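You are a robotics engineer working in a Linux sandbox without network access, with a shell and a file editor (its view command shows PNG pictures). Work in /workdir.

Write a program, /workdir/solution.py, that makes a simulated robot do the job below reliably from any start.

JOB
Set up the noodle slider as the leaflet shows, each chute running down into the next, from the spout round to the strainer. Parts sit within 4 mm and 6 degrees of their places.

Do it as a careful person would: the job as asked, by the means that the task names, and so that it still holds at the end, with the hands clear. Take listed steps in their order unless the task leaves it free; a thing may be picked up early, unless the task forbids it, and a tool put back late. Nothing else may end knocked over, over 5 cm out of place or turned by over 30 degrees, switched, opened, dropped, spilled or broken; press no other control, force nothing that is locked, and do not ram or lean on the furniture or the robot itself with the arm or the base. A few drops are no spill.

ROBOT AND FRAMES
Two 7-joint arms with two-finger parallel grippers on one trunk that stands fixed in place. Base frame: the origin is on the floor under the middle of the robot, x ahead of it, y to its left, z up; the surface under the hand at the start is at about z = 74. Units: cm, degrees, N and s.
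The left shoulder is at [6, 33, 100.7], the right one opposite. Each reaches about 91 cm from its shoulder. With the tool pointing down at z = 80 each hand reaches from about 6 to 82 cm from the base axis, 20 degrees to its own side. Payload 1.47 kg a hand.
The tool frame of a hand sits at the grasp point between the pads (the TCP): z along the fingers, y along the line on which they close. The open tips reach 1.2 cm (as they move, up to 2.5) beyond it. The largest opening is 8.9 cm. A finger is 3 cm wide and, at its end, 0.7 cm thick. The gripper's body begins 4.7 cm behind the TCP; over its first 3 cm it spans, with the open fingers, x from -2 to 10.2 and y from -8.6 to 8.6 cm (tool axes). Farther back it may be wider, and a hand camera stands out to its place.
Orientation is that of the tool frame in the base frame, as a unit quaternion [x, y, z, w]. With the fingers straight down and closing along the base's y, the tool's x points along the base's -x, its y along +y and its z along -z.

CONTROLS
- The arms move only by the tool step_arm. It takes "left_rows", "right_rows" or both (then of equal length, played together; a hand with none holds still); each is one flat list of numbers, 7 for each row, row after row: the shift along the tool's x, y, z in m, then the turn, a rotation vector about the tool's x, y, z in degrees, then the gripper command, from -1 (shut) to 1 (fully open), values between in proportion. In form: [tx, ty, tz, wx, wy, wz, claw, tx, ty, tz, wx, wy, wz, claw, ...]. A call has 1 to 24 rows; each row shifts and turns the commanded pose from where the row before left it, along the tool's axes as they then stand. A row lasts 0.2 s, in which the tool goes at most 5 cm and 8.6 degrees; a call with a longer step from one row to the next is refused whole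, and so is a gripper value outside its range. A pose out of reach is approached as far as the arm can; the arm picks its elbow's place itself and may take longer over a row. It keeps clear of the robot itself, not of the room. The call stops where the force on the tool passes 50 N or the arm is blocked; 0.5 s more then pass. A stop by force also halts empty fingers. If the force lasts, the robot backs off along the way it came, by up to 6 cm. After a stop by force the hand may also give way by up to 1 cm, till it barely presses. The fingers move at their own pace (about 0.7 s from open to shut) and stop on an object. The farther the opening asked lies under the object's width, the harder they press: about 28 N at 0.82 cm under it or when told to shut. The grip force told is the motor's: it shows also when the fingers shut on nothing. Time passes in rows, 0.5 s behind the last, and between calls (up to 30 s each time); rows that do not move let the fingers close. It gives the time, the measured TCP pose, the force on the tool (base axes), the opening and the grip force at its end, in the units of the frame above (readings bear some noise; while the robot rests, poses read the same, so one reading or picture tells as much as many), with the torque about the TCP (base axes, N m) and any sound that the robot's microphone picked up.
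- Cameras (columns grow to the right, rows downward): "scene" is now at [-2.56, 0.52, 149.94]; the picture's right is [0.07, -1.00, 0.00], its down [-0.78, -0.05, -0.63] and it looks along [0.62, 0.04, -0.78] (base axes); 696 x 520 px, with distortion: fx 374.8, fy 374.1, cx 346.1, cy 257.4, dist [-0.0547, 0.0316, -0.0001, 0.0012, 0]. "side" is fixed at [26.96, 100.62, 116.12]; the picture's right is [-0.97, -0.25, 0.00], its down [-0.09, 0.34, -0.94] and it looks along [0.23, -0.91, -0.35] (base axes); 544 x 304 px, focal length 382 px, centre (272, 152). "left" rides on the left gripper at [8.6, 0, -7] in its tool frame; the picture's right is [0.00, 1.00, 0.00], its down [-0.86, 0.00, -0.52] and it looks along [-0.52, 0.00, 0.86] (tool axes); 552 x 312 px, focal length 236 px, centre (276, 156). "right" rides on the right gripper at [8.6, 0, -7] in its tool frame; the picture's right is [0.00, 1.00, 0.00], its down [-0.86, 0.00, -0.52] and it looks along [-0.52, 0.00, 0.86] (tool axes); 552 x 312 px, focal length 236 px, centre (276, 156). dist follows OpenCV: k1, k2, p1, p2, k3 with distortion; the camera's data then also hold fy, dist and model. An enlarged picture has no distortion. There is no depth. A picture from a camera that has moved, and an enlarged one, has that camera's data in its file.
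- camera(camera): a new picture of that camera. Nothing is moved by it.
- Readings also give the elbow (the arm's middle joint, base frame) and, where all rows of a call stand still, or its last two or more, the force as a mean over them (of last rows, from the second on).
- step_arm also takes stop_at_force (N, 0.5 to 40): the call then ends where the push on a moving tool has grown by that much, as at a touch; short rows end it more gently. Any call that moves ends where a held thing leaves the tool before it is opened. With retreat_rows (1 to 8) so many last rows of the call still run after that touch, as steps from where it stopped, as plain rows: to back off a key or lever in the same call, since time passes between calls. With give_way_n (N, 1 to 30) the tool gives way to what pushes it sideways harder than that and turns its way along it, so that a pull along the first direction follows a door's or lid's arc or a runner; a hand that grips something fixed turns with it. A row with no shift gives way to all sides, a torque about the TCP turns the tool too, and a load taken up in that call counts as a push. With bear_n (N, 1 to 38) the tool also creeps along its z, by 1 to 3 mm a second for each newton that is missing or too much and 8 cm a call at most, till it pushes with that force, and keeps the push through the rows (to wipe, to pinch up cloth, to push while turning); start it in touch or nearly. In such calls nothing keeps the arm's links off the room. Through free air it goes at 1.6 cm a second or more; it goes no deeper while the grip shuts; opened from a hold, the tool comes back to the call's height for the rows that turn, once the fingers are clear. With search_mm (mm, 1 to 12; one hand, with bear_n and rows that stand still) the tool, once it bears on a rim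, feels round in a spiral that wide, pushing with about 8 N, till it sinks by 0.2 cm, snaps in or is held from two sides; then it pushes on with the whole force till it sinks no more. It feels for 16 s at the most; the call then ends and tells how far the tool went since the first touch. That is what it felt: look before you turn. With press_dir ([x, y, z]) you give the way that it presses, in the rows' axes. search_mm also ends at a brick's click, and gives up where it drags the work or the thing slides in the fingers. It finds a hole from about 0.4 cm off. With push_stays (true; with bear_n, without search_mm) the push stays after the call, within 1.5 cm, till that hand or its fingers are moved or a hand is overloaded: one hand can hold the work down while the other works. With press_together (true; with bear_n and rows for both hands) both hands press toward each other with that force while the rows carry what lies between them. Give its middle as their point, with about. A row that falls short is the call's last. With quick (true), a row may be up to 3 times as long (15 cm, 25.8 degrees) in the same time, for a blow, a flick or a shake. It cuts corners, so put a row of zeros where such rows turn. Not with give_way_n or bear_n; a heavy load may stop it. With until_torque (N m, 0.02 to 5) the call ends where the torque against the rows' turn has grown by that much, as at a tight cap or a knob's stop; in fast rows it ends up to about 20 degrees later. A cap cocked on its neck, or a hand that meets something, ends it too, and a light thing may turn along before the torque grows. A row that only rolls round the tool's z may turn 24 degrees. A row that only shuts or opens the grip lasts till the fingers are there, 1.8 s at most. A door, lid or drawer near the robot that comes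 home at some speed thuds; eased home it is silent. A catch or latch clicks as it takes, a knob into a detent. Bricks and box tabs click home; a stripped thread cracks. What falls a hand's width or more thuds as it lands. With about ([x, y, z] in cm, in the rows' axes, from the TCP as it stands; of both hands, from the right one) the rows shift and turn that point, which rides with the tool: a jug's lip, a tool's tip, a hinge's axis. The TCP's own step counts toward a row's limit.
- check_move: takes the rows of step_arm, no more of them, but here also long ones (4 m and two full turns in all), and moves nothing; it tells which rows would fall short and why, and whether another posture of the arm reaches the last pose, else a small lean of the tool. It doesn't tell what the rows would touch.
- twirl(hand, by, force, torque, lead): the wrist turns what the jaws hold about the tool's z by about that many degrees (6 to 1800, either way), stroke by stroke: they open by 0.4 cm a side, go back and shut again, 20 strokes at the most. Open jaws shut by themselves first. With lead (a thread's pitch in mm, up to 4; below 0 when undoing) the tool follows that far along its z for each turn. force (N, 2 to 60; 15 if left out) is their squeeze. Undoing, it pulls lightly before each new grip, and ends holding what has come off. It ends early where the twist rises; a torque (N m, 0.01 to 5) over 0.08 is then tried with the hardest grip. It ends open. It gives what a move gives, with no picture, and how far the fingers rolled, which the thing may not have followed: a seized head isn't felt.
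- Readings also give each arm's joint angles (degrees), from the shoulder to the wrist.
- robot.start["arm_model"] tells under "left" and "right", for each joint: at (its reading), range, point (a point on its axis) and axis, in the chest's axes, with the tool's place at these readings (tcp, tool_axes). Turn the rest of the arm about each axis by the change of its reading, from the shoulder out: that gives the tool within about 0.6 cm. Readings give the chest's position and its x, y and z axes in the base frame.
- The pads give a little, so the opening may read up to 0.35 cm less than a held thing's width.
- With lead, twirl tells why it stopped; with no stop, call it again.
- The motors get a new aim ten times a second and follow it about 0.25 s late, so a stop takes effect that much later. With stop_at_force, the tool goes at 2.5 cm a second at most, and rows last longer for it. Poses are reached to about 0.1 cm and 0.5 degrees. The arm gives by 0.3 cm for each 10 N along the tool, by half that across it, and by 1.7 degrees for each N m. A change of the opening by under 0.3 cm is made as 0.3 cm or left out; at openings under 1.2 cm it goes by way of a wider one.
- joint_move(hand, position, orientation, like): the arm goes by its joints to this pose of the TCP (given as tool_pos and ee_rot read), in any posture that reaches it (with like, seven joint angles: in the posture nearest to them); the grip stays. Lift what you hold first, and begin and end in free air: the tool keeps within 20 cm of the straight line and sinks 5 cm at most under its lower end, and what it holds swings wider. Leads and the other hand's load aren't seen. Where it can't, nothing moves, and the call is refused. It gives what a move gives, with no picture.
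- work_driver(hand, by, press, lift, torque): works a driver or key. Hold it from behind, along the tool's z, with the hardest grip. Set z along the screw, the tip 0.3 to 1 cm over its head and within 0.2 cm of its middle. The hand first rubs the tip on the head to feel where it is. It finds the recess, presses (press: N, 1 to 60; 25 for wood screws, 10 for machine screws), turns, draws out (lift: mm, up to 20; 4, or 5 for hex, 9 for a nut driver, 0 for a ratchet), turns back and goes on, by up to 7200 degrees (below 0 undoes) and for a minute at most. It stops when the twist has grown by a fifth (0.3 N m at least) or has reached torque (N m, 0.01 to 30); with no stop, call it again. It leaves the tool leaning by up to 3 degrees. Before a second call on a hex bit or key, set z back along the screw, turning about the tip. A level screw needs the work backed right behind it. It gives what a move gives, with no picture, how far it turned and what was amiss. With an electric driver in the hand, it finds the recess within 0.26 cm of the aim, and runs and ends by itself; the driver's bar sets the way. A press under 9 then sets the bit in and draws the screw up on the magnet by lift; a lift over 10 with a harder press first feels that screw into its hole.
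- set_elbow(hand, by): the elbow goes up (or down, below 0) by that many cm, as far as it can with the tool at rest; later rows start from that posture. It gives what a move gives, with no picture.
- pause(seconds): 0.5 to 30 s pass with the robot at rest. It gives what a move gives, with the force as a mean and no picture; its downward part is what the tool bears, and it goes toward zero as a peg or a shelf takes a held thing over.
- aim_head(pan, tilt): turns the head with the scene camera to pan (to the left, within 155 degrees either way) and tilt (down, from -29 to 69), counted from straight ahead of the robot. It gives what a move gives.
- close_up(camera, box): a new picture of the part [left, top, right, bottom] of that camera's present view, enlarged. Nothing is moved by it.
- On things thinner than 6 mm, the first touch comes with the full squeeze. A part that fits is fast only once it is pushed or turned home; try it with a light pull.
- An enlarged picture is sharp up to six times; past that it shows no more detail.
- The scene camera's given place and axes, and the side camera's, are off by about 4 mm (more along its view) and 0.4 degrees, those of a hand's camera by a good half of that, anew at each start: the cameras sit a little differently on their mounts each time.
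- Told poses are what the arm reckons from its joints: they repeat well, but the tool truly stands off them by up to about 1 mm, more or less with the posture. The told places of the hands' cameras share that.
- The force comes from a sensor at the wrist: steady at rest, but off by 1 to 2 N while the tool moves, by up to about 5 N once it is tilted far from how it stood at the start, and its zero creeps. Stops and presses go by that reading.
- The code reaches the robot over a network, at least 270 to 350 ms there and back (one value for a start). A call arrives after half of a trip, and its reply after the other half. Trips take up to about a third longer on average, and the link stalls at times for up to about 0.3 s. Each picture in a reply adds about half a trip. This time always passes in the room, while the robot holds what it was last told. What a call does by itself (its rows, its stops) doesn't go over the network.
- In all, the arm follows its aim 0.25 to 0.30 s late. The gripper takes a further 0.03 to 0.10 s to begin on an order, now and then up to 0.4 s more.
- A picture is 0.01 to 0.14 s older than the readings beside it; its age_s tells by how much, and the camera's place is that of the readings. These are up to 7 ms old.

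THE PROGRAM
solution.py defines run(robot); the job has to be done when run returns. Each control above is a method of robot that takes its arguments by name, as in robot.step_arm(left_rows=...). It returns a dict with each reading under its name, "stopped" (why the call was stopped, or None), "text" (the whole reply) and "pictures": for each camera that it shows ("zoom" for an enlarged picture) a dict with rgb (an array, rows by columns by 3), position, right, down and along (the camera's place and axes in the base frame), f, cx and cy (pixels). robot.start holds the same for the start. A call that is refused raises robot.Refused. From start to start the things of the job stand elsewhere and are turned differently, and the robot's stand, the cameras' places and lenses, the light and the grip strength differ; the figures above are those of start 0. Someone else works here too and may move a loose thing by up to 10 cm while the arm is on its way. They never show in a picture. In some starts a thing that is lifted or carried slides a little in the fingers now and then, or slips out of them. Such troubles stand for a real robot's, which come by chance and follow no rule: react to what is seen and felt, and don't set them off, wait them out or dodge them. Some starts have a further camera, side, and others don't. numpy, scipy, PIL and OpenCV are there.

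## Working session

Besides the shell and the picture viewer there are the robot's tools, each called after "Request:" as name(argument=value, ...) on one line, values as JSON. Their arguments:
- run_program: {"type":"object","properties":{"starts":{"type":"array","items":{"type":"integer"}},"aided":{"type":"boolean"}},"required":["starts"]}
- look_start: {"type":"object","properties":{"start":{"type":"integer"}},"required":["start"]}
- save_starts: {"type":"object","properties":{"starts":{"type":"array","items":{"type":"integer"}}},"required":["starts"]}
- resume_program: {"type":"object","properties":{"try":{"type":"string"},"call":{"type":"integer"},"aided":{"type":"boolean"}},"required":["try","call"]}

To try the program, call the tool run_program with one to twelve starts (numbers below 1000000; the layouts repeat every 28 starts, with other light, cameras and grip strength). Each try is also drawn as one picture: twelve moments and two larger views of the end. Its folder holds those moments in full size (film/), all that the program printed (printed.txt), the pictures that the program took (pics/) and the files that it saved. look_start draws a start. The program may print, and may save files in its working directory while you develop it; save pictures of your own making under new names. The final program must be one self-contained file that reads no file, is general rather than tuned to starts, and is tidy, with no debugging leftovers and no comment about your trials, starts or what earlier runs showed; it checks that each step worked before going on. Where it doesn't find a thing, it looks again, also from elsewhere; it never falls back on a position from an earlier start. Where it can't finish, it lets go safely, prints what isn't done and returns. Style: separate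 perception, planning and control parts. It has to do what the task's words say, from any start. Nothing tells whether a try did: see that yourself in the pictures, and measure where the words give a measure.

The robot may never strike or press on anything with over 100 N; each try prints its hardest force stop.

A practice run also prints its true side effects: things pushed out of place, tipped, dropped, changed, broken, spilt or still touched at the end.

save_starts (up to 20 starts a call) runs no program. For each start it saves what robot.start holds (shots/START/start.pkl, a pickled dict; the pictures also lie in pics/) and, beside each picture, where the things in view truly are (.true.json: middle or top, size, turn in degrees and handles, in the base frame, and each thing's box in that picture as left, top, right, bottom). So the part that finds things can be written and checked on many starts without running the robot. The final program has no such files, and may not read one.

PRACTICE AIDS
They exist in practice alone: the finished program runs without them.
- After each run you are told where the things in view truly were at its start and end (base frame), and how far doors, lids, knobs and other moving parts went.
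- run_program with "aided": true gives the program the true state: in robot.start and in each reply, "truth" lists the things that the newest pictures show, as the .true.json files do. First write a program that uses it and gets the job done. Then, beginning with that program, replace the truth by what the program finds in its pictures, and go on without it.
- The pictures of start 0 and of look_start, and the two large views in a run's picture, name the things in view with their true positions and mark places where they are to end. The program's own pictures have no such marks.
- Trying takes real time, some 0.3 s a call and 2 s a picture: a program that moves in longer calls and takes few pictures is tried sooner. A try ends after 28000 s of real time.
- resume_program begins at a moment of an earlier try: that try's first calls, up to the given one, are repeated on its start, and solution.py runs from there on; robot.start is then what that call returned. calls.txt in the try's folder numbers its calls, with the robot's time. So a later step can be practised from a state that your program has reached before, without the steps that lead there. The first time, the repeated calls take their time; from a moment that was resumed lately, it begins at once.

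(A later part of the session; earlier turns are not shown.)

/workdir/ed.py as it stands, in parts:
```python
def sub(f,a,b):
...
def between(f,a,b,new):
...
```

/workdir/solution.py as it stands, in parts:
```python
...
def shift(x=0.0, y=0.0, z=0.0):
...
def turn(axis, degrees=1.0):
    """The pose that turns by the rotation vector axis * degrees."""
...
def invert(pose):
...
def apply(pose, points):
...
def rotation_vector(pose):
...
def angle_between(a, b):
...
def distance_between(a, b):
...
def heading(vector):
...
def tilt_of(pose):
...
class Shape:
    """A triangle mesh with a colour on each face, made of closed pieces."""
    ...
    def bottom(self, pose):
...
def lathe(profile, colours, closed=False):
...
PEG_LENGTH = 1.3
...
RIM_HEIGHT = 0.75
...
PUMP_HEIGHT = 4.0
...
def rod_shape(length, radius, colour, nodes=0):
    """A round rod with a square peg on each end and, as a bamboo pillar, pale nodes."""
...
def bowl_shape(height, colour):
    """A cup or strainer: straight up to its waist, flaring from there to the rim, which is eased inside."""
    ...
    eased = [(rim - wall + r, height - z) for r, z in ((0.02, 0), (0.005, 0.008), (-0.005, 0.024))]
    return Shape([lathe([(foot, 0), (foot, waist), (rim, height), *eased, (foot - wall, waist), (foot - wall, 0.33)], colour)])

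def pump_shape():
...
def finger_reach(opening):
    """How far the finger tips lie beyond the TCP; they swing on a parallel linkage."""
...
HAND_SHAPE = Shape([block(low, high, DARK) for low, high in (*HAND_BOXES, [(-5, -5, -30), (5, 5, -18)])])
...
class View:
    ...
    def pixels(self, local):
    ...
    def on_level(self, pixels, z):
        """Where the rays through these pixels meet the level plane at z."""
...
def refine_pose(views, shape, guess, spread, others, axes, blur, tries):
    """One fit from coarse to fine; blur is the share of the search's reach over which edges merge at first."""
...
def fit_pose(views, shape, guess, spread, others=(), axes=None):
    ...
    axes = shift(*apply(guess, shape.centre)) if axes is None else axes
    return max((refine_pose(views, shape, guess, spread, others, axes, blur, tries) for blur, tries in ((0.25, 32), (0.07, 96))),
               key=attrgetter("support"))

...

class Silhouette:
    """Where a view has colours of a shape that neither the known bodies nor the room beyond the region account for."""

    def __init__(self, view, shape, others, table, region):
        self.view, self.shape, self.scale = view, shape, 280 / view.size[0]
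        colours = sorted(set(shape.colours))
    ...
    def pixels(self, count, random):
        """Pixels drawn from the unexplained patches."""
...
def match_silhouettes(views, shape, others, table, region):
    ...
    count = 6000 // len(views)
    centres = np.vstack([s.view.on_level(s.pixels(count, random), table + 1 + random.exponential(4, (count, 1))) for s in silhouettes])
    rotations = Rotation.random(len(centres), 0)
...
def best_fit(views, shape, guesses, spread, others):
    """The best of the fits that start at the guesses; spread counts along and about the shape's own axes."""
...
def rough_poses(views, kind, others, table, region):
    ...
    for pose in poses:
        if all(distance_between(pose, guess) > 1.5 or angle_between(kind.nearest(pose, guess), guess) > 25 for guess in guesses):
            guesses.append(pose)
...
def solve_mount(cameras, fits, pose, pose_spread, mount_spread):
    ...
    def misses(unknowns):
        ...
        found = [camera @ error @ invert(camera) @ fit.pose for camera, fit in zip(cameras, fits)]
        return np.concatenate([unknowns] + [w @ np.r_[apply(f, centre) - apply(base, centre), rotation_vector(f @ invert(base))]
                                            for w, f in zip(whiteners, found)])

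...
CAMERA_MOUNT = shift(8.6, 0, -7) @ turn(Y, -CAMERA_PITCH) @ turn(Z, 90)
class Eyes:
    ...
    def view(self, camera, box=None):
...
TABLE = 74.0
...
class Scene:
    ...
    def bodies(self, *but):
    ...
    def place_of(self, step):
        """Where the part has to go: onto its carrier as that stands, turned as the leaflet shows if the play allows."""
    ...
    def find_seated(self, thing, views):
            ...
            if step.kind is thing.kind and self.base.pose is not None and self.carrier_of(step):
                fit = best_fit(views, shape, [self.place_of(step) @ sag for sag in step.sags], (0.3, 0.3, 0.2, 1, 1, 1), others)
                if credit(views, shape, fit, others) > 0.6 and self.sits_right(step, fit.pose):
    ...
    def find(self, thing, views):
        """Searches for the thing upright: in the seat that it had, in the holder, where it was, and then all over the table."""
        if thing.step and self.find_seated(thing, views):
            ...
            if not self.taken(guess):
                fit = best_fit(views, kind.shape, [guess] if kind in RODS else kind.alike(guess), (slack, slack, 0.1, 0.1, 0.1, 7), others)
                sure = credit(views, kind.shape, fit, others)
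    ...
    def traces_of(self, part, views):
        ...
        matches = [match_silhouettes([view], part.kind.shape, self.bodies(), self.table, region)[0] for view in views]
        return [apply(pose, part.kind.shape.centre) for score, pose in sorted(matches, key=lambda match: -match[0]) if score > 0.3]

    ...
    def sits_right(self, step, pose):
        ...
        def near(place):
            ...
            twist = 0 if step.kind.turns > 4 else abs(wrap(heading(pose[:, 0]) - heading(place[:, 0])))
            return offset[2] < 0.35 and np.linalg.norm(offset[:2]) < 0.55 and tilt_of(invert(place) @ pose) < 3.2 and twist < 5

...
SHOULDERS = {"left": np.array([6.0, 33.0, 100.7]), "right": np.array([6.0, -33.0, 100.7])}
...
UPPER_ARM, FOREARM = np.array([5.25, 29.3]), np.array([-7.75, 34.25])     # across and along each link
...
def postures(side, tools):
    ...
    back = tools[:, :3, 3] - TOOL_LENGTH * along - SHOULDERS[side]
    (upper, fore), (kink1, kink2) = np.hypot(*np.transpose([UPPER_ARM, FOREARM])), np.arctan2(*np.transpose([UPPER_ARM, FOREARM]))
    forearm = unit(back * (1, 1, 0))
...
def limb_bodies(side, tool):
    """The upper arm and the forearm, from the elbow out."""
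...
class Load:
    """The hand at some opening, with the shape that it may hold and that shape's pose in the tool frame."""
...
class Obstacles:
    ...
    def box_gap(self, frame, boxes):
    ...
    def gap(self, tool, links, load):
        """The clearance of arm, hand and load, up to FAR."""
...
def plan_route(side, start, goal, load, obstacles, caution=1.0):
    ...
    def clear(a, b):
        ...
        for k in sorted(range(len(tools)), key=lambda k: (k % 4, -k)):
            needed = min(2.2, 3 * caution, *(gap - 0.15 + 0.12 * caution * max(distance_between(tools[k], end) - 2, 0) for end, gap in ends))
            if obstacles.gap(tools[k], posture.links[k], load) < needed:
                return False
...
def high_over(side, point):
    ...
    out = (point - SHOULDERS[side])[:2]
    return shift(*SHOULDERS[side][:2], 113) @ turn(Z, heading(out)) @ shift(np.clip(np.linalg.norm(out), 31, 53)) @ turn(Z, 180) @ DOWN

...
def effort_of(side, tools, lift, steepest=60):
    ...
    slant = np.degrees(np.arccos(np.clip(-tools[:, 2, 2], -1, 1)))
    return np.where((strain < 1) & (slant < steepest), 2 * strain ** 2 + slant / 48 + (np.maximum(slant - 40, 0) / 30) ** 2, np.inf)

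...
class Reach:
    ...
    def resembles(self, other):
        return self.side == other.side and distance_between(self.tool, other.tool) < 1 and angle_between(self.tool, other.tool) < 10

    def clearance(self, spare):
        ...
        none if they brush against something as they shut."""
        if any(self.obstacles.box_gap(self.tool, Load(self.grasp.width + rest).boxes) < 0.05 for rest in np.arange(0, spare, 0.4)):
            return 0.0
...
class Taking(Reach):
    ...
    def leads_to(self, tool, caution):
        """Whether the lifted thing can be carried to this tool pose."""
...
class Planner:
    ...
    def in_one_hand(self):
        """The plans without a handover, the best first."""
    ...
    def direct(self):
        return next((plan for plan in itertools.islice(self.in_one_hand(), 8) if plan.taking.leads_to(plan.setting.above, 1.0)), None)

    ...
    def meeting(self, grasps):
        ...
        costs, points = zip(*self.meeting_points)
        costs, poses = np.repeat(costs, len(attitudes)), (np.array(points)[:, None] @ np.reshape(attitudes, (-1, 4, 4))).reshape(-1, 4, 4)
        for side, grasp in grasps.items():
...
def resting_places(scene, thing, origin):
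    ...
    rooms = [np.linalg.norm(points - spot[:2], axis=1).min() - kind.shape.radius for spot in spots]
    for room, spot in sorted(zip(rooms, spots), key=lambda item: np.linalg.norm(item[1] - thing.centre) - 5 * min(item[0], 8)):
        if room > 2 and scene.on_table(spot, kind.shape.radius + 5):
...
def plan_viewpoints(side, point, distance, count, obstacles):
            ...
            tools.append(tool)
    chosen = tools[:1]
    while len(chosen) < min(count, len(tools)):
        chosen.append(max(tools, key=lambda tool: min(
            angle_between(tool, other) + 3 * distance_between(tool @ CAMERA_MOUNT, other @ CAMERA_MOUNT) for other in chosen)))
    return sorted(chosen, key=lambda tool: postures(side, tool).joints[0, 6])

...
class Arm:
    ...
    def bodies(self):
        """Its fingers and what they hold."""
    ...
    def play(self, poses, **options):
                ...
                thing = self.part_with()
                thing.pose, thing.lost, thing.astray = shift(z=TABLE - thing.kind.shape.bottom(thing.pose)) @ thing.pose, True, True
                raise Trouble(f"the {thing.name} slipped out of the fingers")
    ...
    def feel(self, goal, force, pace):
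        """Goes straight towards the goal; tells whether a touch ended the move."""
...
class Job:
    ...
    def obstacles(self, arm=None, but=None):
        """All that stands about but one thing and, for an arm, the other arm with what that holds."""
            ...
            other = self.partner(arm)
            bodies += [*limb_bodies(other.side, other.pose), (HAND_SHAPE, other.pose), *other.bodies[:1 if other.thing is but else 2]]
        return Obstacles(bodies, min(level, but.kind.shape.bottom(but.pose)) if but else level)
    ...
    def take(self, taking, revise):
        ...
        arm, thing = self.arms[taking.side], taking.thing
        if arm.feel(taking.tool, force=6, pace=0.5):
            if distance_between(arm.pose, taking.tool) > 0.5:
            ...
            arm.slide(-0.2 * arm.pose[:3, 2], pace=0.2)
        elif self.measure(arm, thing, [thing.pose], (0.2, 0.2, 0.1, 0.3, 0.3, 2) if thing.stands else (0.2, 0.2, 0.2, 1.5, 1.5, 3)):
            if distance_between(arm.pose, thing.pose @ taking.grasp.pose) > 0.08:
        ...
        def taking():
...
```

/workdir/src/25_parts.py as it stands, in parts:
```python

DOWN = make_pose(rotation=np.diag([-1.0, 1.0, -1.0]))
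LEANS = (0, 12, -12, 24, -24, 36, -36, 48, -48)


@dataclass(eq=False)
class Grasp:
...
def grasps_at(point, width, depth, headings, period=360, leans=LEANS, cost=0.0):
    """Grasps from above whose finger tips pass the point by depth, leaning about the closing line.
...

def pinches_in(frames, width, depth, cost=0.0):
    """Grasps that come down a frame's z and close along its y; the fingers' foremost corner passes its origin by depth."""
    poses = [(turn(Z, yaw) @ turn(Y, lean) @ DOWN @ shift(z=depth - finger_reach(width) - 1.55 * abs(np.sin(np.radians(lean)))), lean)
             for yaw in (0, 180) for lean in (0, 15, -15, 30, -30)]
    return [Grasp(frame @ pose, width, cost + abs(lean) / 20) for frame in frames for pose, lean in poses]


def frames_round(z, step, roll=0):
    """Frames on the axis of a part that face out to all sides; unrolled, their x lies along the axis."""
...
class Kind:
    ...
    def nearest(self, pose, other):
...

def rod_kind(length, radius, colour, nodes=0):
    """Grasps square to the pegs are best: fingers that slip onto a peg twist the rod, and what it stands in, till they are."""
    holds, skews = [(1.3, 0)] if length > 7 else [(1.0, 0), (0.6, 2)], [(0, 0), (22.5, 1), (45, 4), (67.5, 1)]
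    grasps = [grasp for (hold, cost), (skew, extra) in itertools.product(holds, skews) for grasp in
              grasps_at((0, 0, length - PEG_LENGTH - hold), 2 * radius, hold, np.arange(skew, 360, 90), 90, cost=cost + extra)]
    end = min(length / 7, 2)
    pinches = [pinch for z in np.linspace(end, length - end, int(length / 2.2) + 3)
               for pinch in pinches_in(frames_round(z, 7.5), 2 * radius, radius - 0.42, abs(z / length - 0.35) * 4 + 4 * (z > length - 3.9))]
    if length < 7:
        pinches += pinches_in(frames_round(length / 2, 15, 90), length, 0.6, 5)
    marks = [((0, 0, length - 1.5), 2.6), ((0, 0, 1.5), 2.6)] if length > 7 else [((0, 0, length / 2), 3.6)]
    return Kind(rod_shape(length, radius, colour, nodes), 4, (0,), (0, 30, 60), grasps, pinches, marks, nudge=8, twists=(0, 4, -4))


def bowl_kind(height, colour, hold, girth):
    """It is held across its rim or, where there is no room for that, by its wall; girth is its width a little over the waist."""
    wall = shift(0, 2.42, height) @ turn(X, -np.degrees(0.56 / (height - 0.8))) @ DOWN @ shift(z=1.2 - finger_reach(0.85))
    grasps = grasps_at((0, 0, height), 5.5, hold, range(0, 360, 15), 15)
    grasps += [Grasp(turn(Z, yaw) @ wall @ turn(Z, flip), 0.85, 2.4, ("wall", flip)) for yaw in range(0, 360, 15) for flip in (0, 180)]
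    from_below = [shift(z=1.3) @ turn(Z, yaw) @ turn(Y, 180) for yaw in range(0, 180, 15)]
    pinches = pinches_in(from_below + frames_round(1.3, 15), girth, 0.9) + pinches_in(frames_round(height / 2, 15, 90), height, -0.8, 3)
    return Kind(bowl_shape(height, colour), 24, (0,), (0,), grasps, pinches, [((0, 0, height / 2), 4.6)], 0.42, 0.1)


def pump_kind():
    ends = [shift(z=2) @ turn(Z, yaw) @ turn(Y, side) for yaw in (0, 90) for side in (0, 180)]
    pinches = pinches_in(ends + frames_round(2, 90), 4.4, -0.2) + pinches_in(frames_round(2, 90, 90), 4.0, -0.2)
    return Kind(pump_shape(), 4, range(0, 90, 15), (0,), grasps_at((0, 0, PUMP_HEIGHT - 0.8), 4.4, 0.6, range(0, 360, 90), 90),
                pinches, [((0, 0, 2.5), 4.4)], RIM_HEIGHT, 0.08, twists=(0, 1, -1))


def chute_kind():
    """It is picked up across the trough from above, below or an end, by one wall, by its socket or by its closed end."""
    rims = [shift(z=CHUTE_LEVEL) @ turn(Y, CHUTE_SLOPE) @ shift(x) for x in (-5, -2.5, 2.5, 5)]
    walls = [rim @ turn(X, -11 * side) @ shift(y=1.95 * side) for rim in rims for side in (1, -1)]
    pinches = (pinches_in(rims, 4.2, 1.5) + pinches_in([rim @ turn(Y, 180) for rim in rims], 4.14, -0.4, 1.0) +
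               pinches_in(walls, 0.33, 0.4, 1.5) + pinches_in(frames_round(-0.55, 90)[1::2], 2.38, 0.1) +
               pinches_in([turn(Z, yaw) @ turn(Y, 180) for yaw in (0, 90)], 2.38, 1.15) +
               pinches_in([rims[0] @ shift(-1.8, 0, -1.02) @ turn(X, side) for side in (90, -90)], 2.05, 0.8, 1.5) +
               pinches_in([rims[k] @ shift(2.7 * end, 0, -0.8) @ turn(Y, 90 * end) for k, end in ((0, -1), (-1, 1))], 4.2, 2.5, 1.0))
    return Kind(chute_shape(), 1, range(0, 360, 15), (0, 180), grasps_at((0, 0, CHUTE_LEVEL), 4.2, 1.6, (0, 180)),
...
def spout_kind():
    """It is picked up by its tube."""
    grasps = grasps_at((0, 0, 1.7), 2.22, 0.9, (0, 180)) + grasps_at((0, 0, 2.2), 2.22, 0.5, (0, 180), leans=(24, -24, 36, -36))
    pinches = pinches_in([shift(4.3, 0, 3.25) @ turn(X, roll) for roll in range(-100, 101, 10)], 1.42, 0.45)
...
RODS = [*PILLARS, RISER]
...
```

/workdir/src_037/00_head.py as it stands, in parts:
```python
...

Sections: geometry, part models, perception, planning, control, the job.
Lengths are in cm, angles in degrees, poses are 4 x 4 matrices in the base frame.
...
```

```bash
cd /workdir && cp -r src tmp/src_pre_wrap && cat > tmp/edit_k.py <<'EOF'
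from ed import *
sub('20','''    return Shape([lathe([(foot, 0), (foot, waist), (rim, height), *eased, (foot - wall, waist), (foot - wall, 0.33)], colour)])''',
'''    profile = [(foot, 0), (foot, waist), (rim, height), *eased, (foot - wall, waist), (foot - wall, 0.33)]
    return Shape([lathe(profile, colour)])''')
sub('25','''


DOWN = make_pose''','''

# ---------------------------------------- parts, their grasps and their steps

DOWN = make_pose''') if False else None
s=open('src/25_parts.py').read().lstrip('\n'); open('src/25_parts.py','w').write('\n\n# ----------------------------------------------- grasps, parts and their steps\n\n'+s)
between('25','''def pinches_in(''','''def frames_round(''','''def pinches_in(frames, width, depth, cost=0.0):
    """Grasps that come down a frame's z and close along its y; the fingers' foremost corner passes its origin by depth."""
    backs = {lean: shift(z=depth - finger_reach(width) - 1.55 * abs(np.sin(np.radians(lean)))) for lean in (0, 15, -15, 30, -30)}
    poses = [(turn(Z, yaw) @ turn(Y, lean) @ DOWN @ back, lean) for yaw in (0, 180) for lean, back in backs.items()]
    return [Grasp(frame @ pose, width, cost + abs(lean) / 20) for frame in frames for pose, lean in poses]


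''')
between('25','''def rod_kind(''','''def chute_kind(''','''def rod_kind(length, radius, colour, nodes=0):
    """Grasps square to the pegs are best: fingers that slip onto a skewed peg twist the rod and what it stands in."""
    holds, skews = [(1.3, 0)] if length > 7 else [(1.0, 0), (0.6, 2)], [(0, 0), (22.5, 1), (45, 4), (67.5, 1)]
    grasps, pinches, end = [], [], min(length / 7, 2)
    for (hold, cost), (skew, extra) in itertools.product(holds, skews):
        point = 0, 0, length - PEG_LENGTH - hold
        grasps += grasps_at(point, 2 * radius, hold, np.arange(skew, 360, 90), 90, cost=cost + extra)
    for z in np.linspace(end, length - end, int(length / 2.2) + 3):
        cost = abs(z / length - 0.35) * 4 + 4 * (z > length - 3.9)
        pinches += pinches_in(frames_round(z, 7.5), 2 * radius, radius - 0.42, cost)
    if length < 7:
        pinches += pinches_in(frames_round(length / 2, 15, 90), length, 0.6, 5)
    marks = [((0, 0, length - 1.5), 2.6), ((0, 0, 1.5), 2.6)] if length > 7 else [((0, 0, length / 2), 3.6)]
    shape = rod_shape(length, radius, colour, nodes)
    return Kind(shape, 4, (0,), (0, 30, 60), grasps, pinches, marks, nudge=8, twists=(0, 4, -4))


def bowl_kind(height, colour, hold, girth):
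    """It is held across its rim or, for want of room, by its wall; girth is its width a little over the waist."""
    flare = np.degrees(0.56 / (height - 0.8))
    wall = shift(0, 2.42, height) @ turn(X, -flare) @ DOWN @ shift(z=1.2 - finger_reach(0.85))
    grasps = grasps_at((0, 0, height), 5.5, hold, range(0, 360, 15), 15)
    grasps += [Grasp(turn(Z, yaw) @ wall @ turn(Z, flip), 0.85, 2.4, ("wall", flip))
               for yaw in range(0, 360, 15) for flip in (0, 180)]
    from_below = [shift(z=1.3) @ turn(Z, yaw) @ turn(Y, 180) for yaw in range(0, 180, 15)]
    pinches = (pinches_in(from_below + frames_round(1.3, 15), girth, 0.9) +
               pinches_in(frames_round(height / 2, 15, 90), height, -0.8, 3))
    return Kind(bowl_shape(height, colour), 24, (0,), (0,), grasps, pinches, [((0, 0, height / 2), 4.6)], 0.42, 0.1)


def pump_kind():
    grasps = grasps_at((0, 0, PUMP_HEIGHT - 0.8), 4.4, 0.6, range(0, 360, 90), 90)
    ends = [shift(z=2) @ turn(Z, yaw) @ turn(Y, side) for yaw in (0, 90) for side in (0, 180)]
    pinches = pinches_in(ends + frames_round(2, 90), 4.4, -0.2) + pinches_in(frames_round(2, 90, 90), 4.0, -0.2)
    marks = [((0, 0, 2.5), 4.4)]
    return Kind(pump_shape(), 4, range(0, 90, 15), (0,), grasps, pinches, marks, RIM_HEIGHT, 0.08, twists=(0, 1, -1))


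''')
sub('25','''    pinches = (pinches_in(rims, 4.2, 1.5)''','''    ends = [rims[k] @ shift(2.7 * end, 0, -0.8) @ turn(Y, 90 * end) for k, end in ((0, -1), (-1, 1))]
    pinches = (pinches_in(rims, 4.2, 1.5)''')
sub('25','''pinches_in([rims[k] @ shift(2.7 * end, 0, -0.8) @ turn(Y, 90 * end) for k, end in ((0, -1), (-1, 1))], 4.2, 2.5, 1.0))''','''pinches_in(ends, 4.2, 2.5, 1.0))''')
sub('25','''    grasps = grasps_at((0, 0, 1.7), 2.22, 0.9, (0, 180)) + grasps_at((0, 0, 2.2), 2.22, 0.5, (0, 180), leans=(24, -24, 36, -36))''',
'''    grasps = (grasps_at((0, 0, 1.7), 2.22, 0.9, (0, 180)) +
              grasps_at((0, 0, 2.2), 2.22, 0.5, (0, 180), leans=(24, -24, 36, -36)))''')
sub('30','''    return max((refine_pose(views, shape, guess, spread, others, axes, blur, tries) for blur, tries in ((0.25, 32), (0.07, 96))),
               key=attrgetter("support"))''','''    fits = [refine_pose(views, shape, guess, spread, others, axes, blur, tries) for blur, tries in ((0.25, 32), (0.07, 96))]
    return max(fits, key=attrgetter("support"))''')
sub('30','''    centres = np.vstack([s.view.on_level(s.pixels(count, random), table + 1 + random.exponential(4, (count, 1))) for s in silhouettes])''',
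'''    centres = np.vstack([each.view.on_level(each.pixels(count, random), table + 1 + random.exponential(4, (count, 1)))
                         for each in silhouettes])''')
sub('30','''



class Silhouette''','''


class Silhouette''')
sub('35','''        if all(distance_between(pose, guess) > 1.5 or angle_between(kind.nearest(pose, guess), guess) > 25 for guess in guesses):''',
'''        if all(distance_between(pose, g) > 1.5 or angle_between(kind.nearest(pose, g), g) > 25 for g in guesses):''')
sub('35','''        return np.concatenate([unknowns] + [w @ np.r_[apply(f, centre) - apply(base, centre), rotation_vector(f @ invert(base))]
                                            for w, f in zip(whiteners, found)])''','''        offsets = [np.r_[apply(f, centre) - apply(base, centre), rotation_vector(f @ invert(base))] for f in found]
        return np.concatenate([unknowns] + [whitener @ offset for whitener, offset in zip(whiteners, offsets)])''')
sub('38','''                fit = best_fit(views, shape, [self.place_of(step) @ sag for sag in step.sags], (0.3, 0.3, 0.2, 1, 1, 1), others)''',
'''                guesses = [self.place_of(step) @ sag for sag in step.sags]
                fit = best_fit(views, shape, guesses, (0.3, 0.3, 0.2, 1, 1, 1), others)''')
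sub('38','''in the seat that it had, in the holder, where it was, and then all over the table."""''','''in the seat that it had, in the holder, where it was, and then all over."""''')
sub('38','''                fit = best_fit(views, kind.shape, [guess] if kind in RODS else kind.alike(guess), (slack, slack, 0.1, 0.1, 0.1, 7), others)''',
'''                guesses = [guess] if kind in RODS else kind.alike(guess)
                fit = best_fit(views, kind.shape, guesses, (slack, slack, 0.1, 0.1, 0.1, 7), others)''')
sub('38','''        return [apply(pose, part.kind.shape.centre) for score, pose in sorted(matches, key=lambda match: -match[0]) if score > 0.3]''',
'''        matches.sort(key=itemgetter(0), reverse=True)
        return [apply(pose, part.kind.shape.centre) for score, pose in matches if score > 0.3]''')
sub('38','''            return offset[2] < 0.35 and np.linalg.norm(offset[:2]) < 0.55 and tilt_of(invert(place) @ pose) < 3.2 and twist < 5''',
'''            lean = tilt_of(invert(place) @ pose)
            return offset[2] < 0.35 and np.linalg.norm(offset[:2]) < 0.55 and lean < 3.2 and twist < 5''')
sub('40','''    (upper, fore), (kink1, kink2) = np.hypot(*np.transpose([UPPER_ARM, FOREARM])), np.arctan2(*np.transpose([UPPER_ARM, FOREARM]))''',
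'''    upper, fore = np.hypot(*UPPER_ARM), np.hypot(*FOREARM)
    kink1, kink2 = np.arctan2(*UPPER_ARM), np.arctan2(*FOREARM)''')
sub('40','''            needed = min(2.2, 3 * caution, *(gap - 0.15 + 0.12 * caution * max(distance_between(tools[k], end) - 2, 0) for end, gap in ends))
            if obstacles.gap(tools[k], posture.links[k], load) < needed:''','''            funnels = [gap - 0.15 + 0.12 * caution * max(distance_between(tools[k], end) - 2, 0) for end, gap in ends]
            if obstacles.gap(tools[k], posture.links[k], load) < min(2.2, 3 * caution, *funnels):''')
sub('40','''    return shift(*SHOULDERS[side][:2], 113) @ turn(Z, heading(out)) @ shift(np.clip(np.linalg.norm(out), 31, 53)) @ turn(Z, 180) @ DOWN''',
'''    reach = np.clip(np.linalg.norm(out), 31, 53)
    return shift(*SHOULDERS[side][:2], 113) @ turn(Z, heading(out)) @ shift(reach) @ turn(Z, 180) @ DOWN''')
sub('40','''    return np.where((strain < 1) & (slant < steepest), 2 * strain ** 2 + slant / 48 + (np.maximum(slant - 40, 0) / 30) ** 2, np.inf)''',
'''    effort = 2 * strain ** 2 + slant / 48 + (np.maximum(slant - 40, 0) / 30) ** 2
    return np.where((strain < 1) & (slant < steepest), effort, np.inf)''')
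sub('40','''        return self.side == other.side and distance_between(self.tool, other.tool) < 1 and angle_between(self.tool, other.tool) < 10''',
'''        close = distance_between(self.tool, other.tool) < 1 and angle_between(self.tool, other.tool) < 10
        return close and self.side == other.side''')
sub('40','''        if any(self.obstacles.box_gap(self.tool, Load(self.grasp.width + rest).boxes) < 0.05 for rest in np.arange(0, spare, 0.4)):''',
'''        openings = self.grasp.width + np.arange(0, spare, 0.4)
        if any(self.obstacles.box_gap(self.tool, Load(opening).boxes) < 0.05 for opening in openings):''')
sub('40','''        return next((plan for plan in itertools.islice(self.in_one_hand(), 8) if plan.taking.leads_to(plan.setting.above, 1.0)), None)''',
'''        plans = itertools.islice(self.in_one_hand(), 8)
        return next((plan for plan in plans if plan.taking.leads_to(plan.setting.above, 1.0)), None)''')
sub('40','''        costs, poses = np.repeat(costs, len(attitudes)), (np.array(points)[:, None] @ np.reshape(attitudes, (-1, 4, 4))).reshape(-1, 4, 4)''',
'''        costs = np.repeat(costs, len(attitudes))
        poses = (np.array(points)[:, None] @ np.reshape(attitudes, (-1, 4, 4))).reshape(-1, 4, 4)''')
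sub('40','''    for room, spot in sorted(zip(rooms, spots), key=lambda item: np.linalg.norm(item[1] - thing.centre) - 5 * min(item[0], 8)):''',
'''    costs = [np.linalg.norm(spot - thing.centre) - 5 * min(room, 8) for room, spot in zip(rooms, spots)]
    for _, room, spot in sorted(zip(costs, rooms, spots), key=itemgetter(0)):''')
sub('40','''    chosen = tools[:1]
    while len(chosen) < min(count, len(tools)):
        chosen.append(max(tools, key=lambda tool: min(
            angle_between(tool, other) + 3 * distance_between(tool @ CAMERA_MOUNT, other @ CAMERA_MOUNT) for other in chosen)))
''','''
    def apart(a, b):
        return angle_between(a, b) + 3 * distance_between(a @ CAMERA_MOUNT, b @ CAMERA_MOUNT)

    chosen = tools[:1]
    while len(chosen) < min(count, len(tools)):
        chosen.append(max(tools, key=lambda tool: min(apart(tool, other) for other in chosen)))
''')
sub('50','''                thing.pose, thing.lost, thing.astray = shift(z=TABLE - thing.kind.shape.bottom(thing.pose)) @ thing.pose, True, True''',
'''                thing.pose = shift(z=TABLE - thing.kind.shape.bottom(thing.pose)) @ thing.pose
                thing.lost = thing.astray = True''')
sub('60','''            bodies += [*limb_bodies(other.side, other.pose), (HAND_SHAPE, other.pose), *other.bodies[:1 if other.thing is but else 2]]''',
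'''            bodies += [*limb_bodies(other.side, other.pose), (HAND_SHAPE, other.pose)]
            bodies += other.bodies[:1] if other.thing is but else other.bodies''')
sub('60','''        if arm.feel(taking.tool, force=6, pace=0.5):''','''        spread = (0.2, 0.2, 0.1, 0.3, 0.3, 2) if thing.stands else (0.2, 0.2, 0.2, 1.5, 1.5, 3)
        if arm.feel(taking.tool, force=6, pace=0.5):''')
sub('60','''[thing.pose], (0.2, 0.2, 0.1, 0.3, 0.3, 2) if thing.stands else (0.2, 0.2, 0.2, 1.5, 1.5, 3)):''','''[thing.pose], spread):''')
EOF
./py tmp/edit_k.py && ./build.sh && ./py tmp/lint.py && cat > tmp/same.py <<'EOF'
import glob,numpy as np
def load(d):
    import types,sys
    m=types.ModuleType(d); sys.modules[d]=m; exec(''.join(open(f).read() for f in sorted(glob.glob(d+'/*.py'))),m.__dict__); return m
a,b=load('tmp/src_pre_wrap'),load('src')
for n in ('CUP','STRAINER','PUMP','CHUTE','SPOUT','RISER',*range(4)):
    x,y=[(m.PILLARS[n] if isinstance(n,int) else getattr(m,n)) for m in (a,b)]
    for f in ('grasps','pinches'):
        assert len(getattr(x,f))==len(getattr(y,f))
        for g,h in zip(getattr(x,f),getattr(y,f)): assert np.allclose(g.pose,h.pose) and (g.width,g.cost,g.family)==(h.width,h.cost,h.family)
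    assert all(getattr(x,k)==getattr(y,k) for k in ('turns','headings','lookalikes','marks','entry','play','nudge','twists'))
print('same')
EOF
python tmp/same.py; python t5.py 0 6; grep -n "^# ---" solution.py
```

```text
2267 solution.py
once: ['run']
triple blanks [342]
single blank before top-level []
long Counter({120: 35}) 2268
same
0 l0.0/0 l2.3/0 l2.1/0 l1.1/0 l0.0/0 l0.0/0 l2.2/24 l0.8/0 r0.3/0 r0.3/0 r0.3/0 l0.0/0 l3.2/0 t11
6 r0.0/0 r2.9/12 r2.4/12 l1.4/0 l0.0/0 l0.0/0 l2.1/12 r0.4/0 r0.2/0 r1.3/0n l0.8/12 l0.0/0 l3.3/0 t13
22:# ------------------------------------------------------------------ geometry
203:# --------------------------------------------------------------- part models
346:# ----------------------------------------------- grasps, parts and their steps
529:# ---------------------------------------------------------------- perception
1225:# ------------------------------------------------------------------ planning
1709:# ------------------------------------------------------------------- control
1896:# ------------------------------------------------------------------- the job
```

```bash
cd /workdir && python - <<'EOF'
import glob
for f in sorted(glob.glob('src/*.py')):
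    s=open(f).read().strip('\n')+'\n'
    open(f,'w').write(s if '00_' in f else '\n\n'+s)
EOF
sed -i 's/^Sections: geometry, part models, perception/Sections: geometry, part models, grasps and steps, perception/' src/00_head.py; sed -i 's/^# -* grasps, parts and their steps$/# ---------------------------------------------------------- grasps and steps/' src/25_parts.py; ./build.sh && ./py tmp/lint.py && ./build.sh debug_tail.py dbg_a.py
```

```text
2266 solution.py
once: ['run']
triple blanks []
single blank before top-level []
long Counter({120: 35}) 2267
2387 solution.py
```

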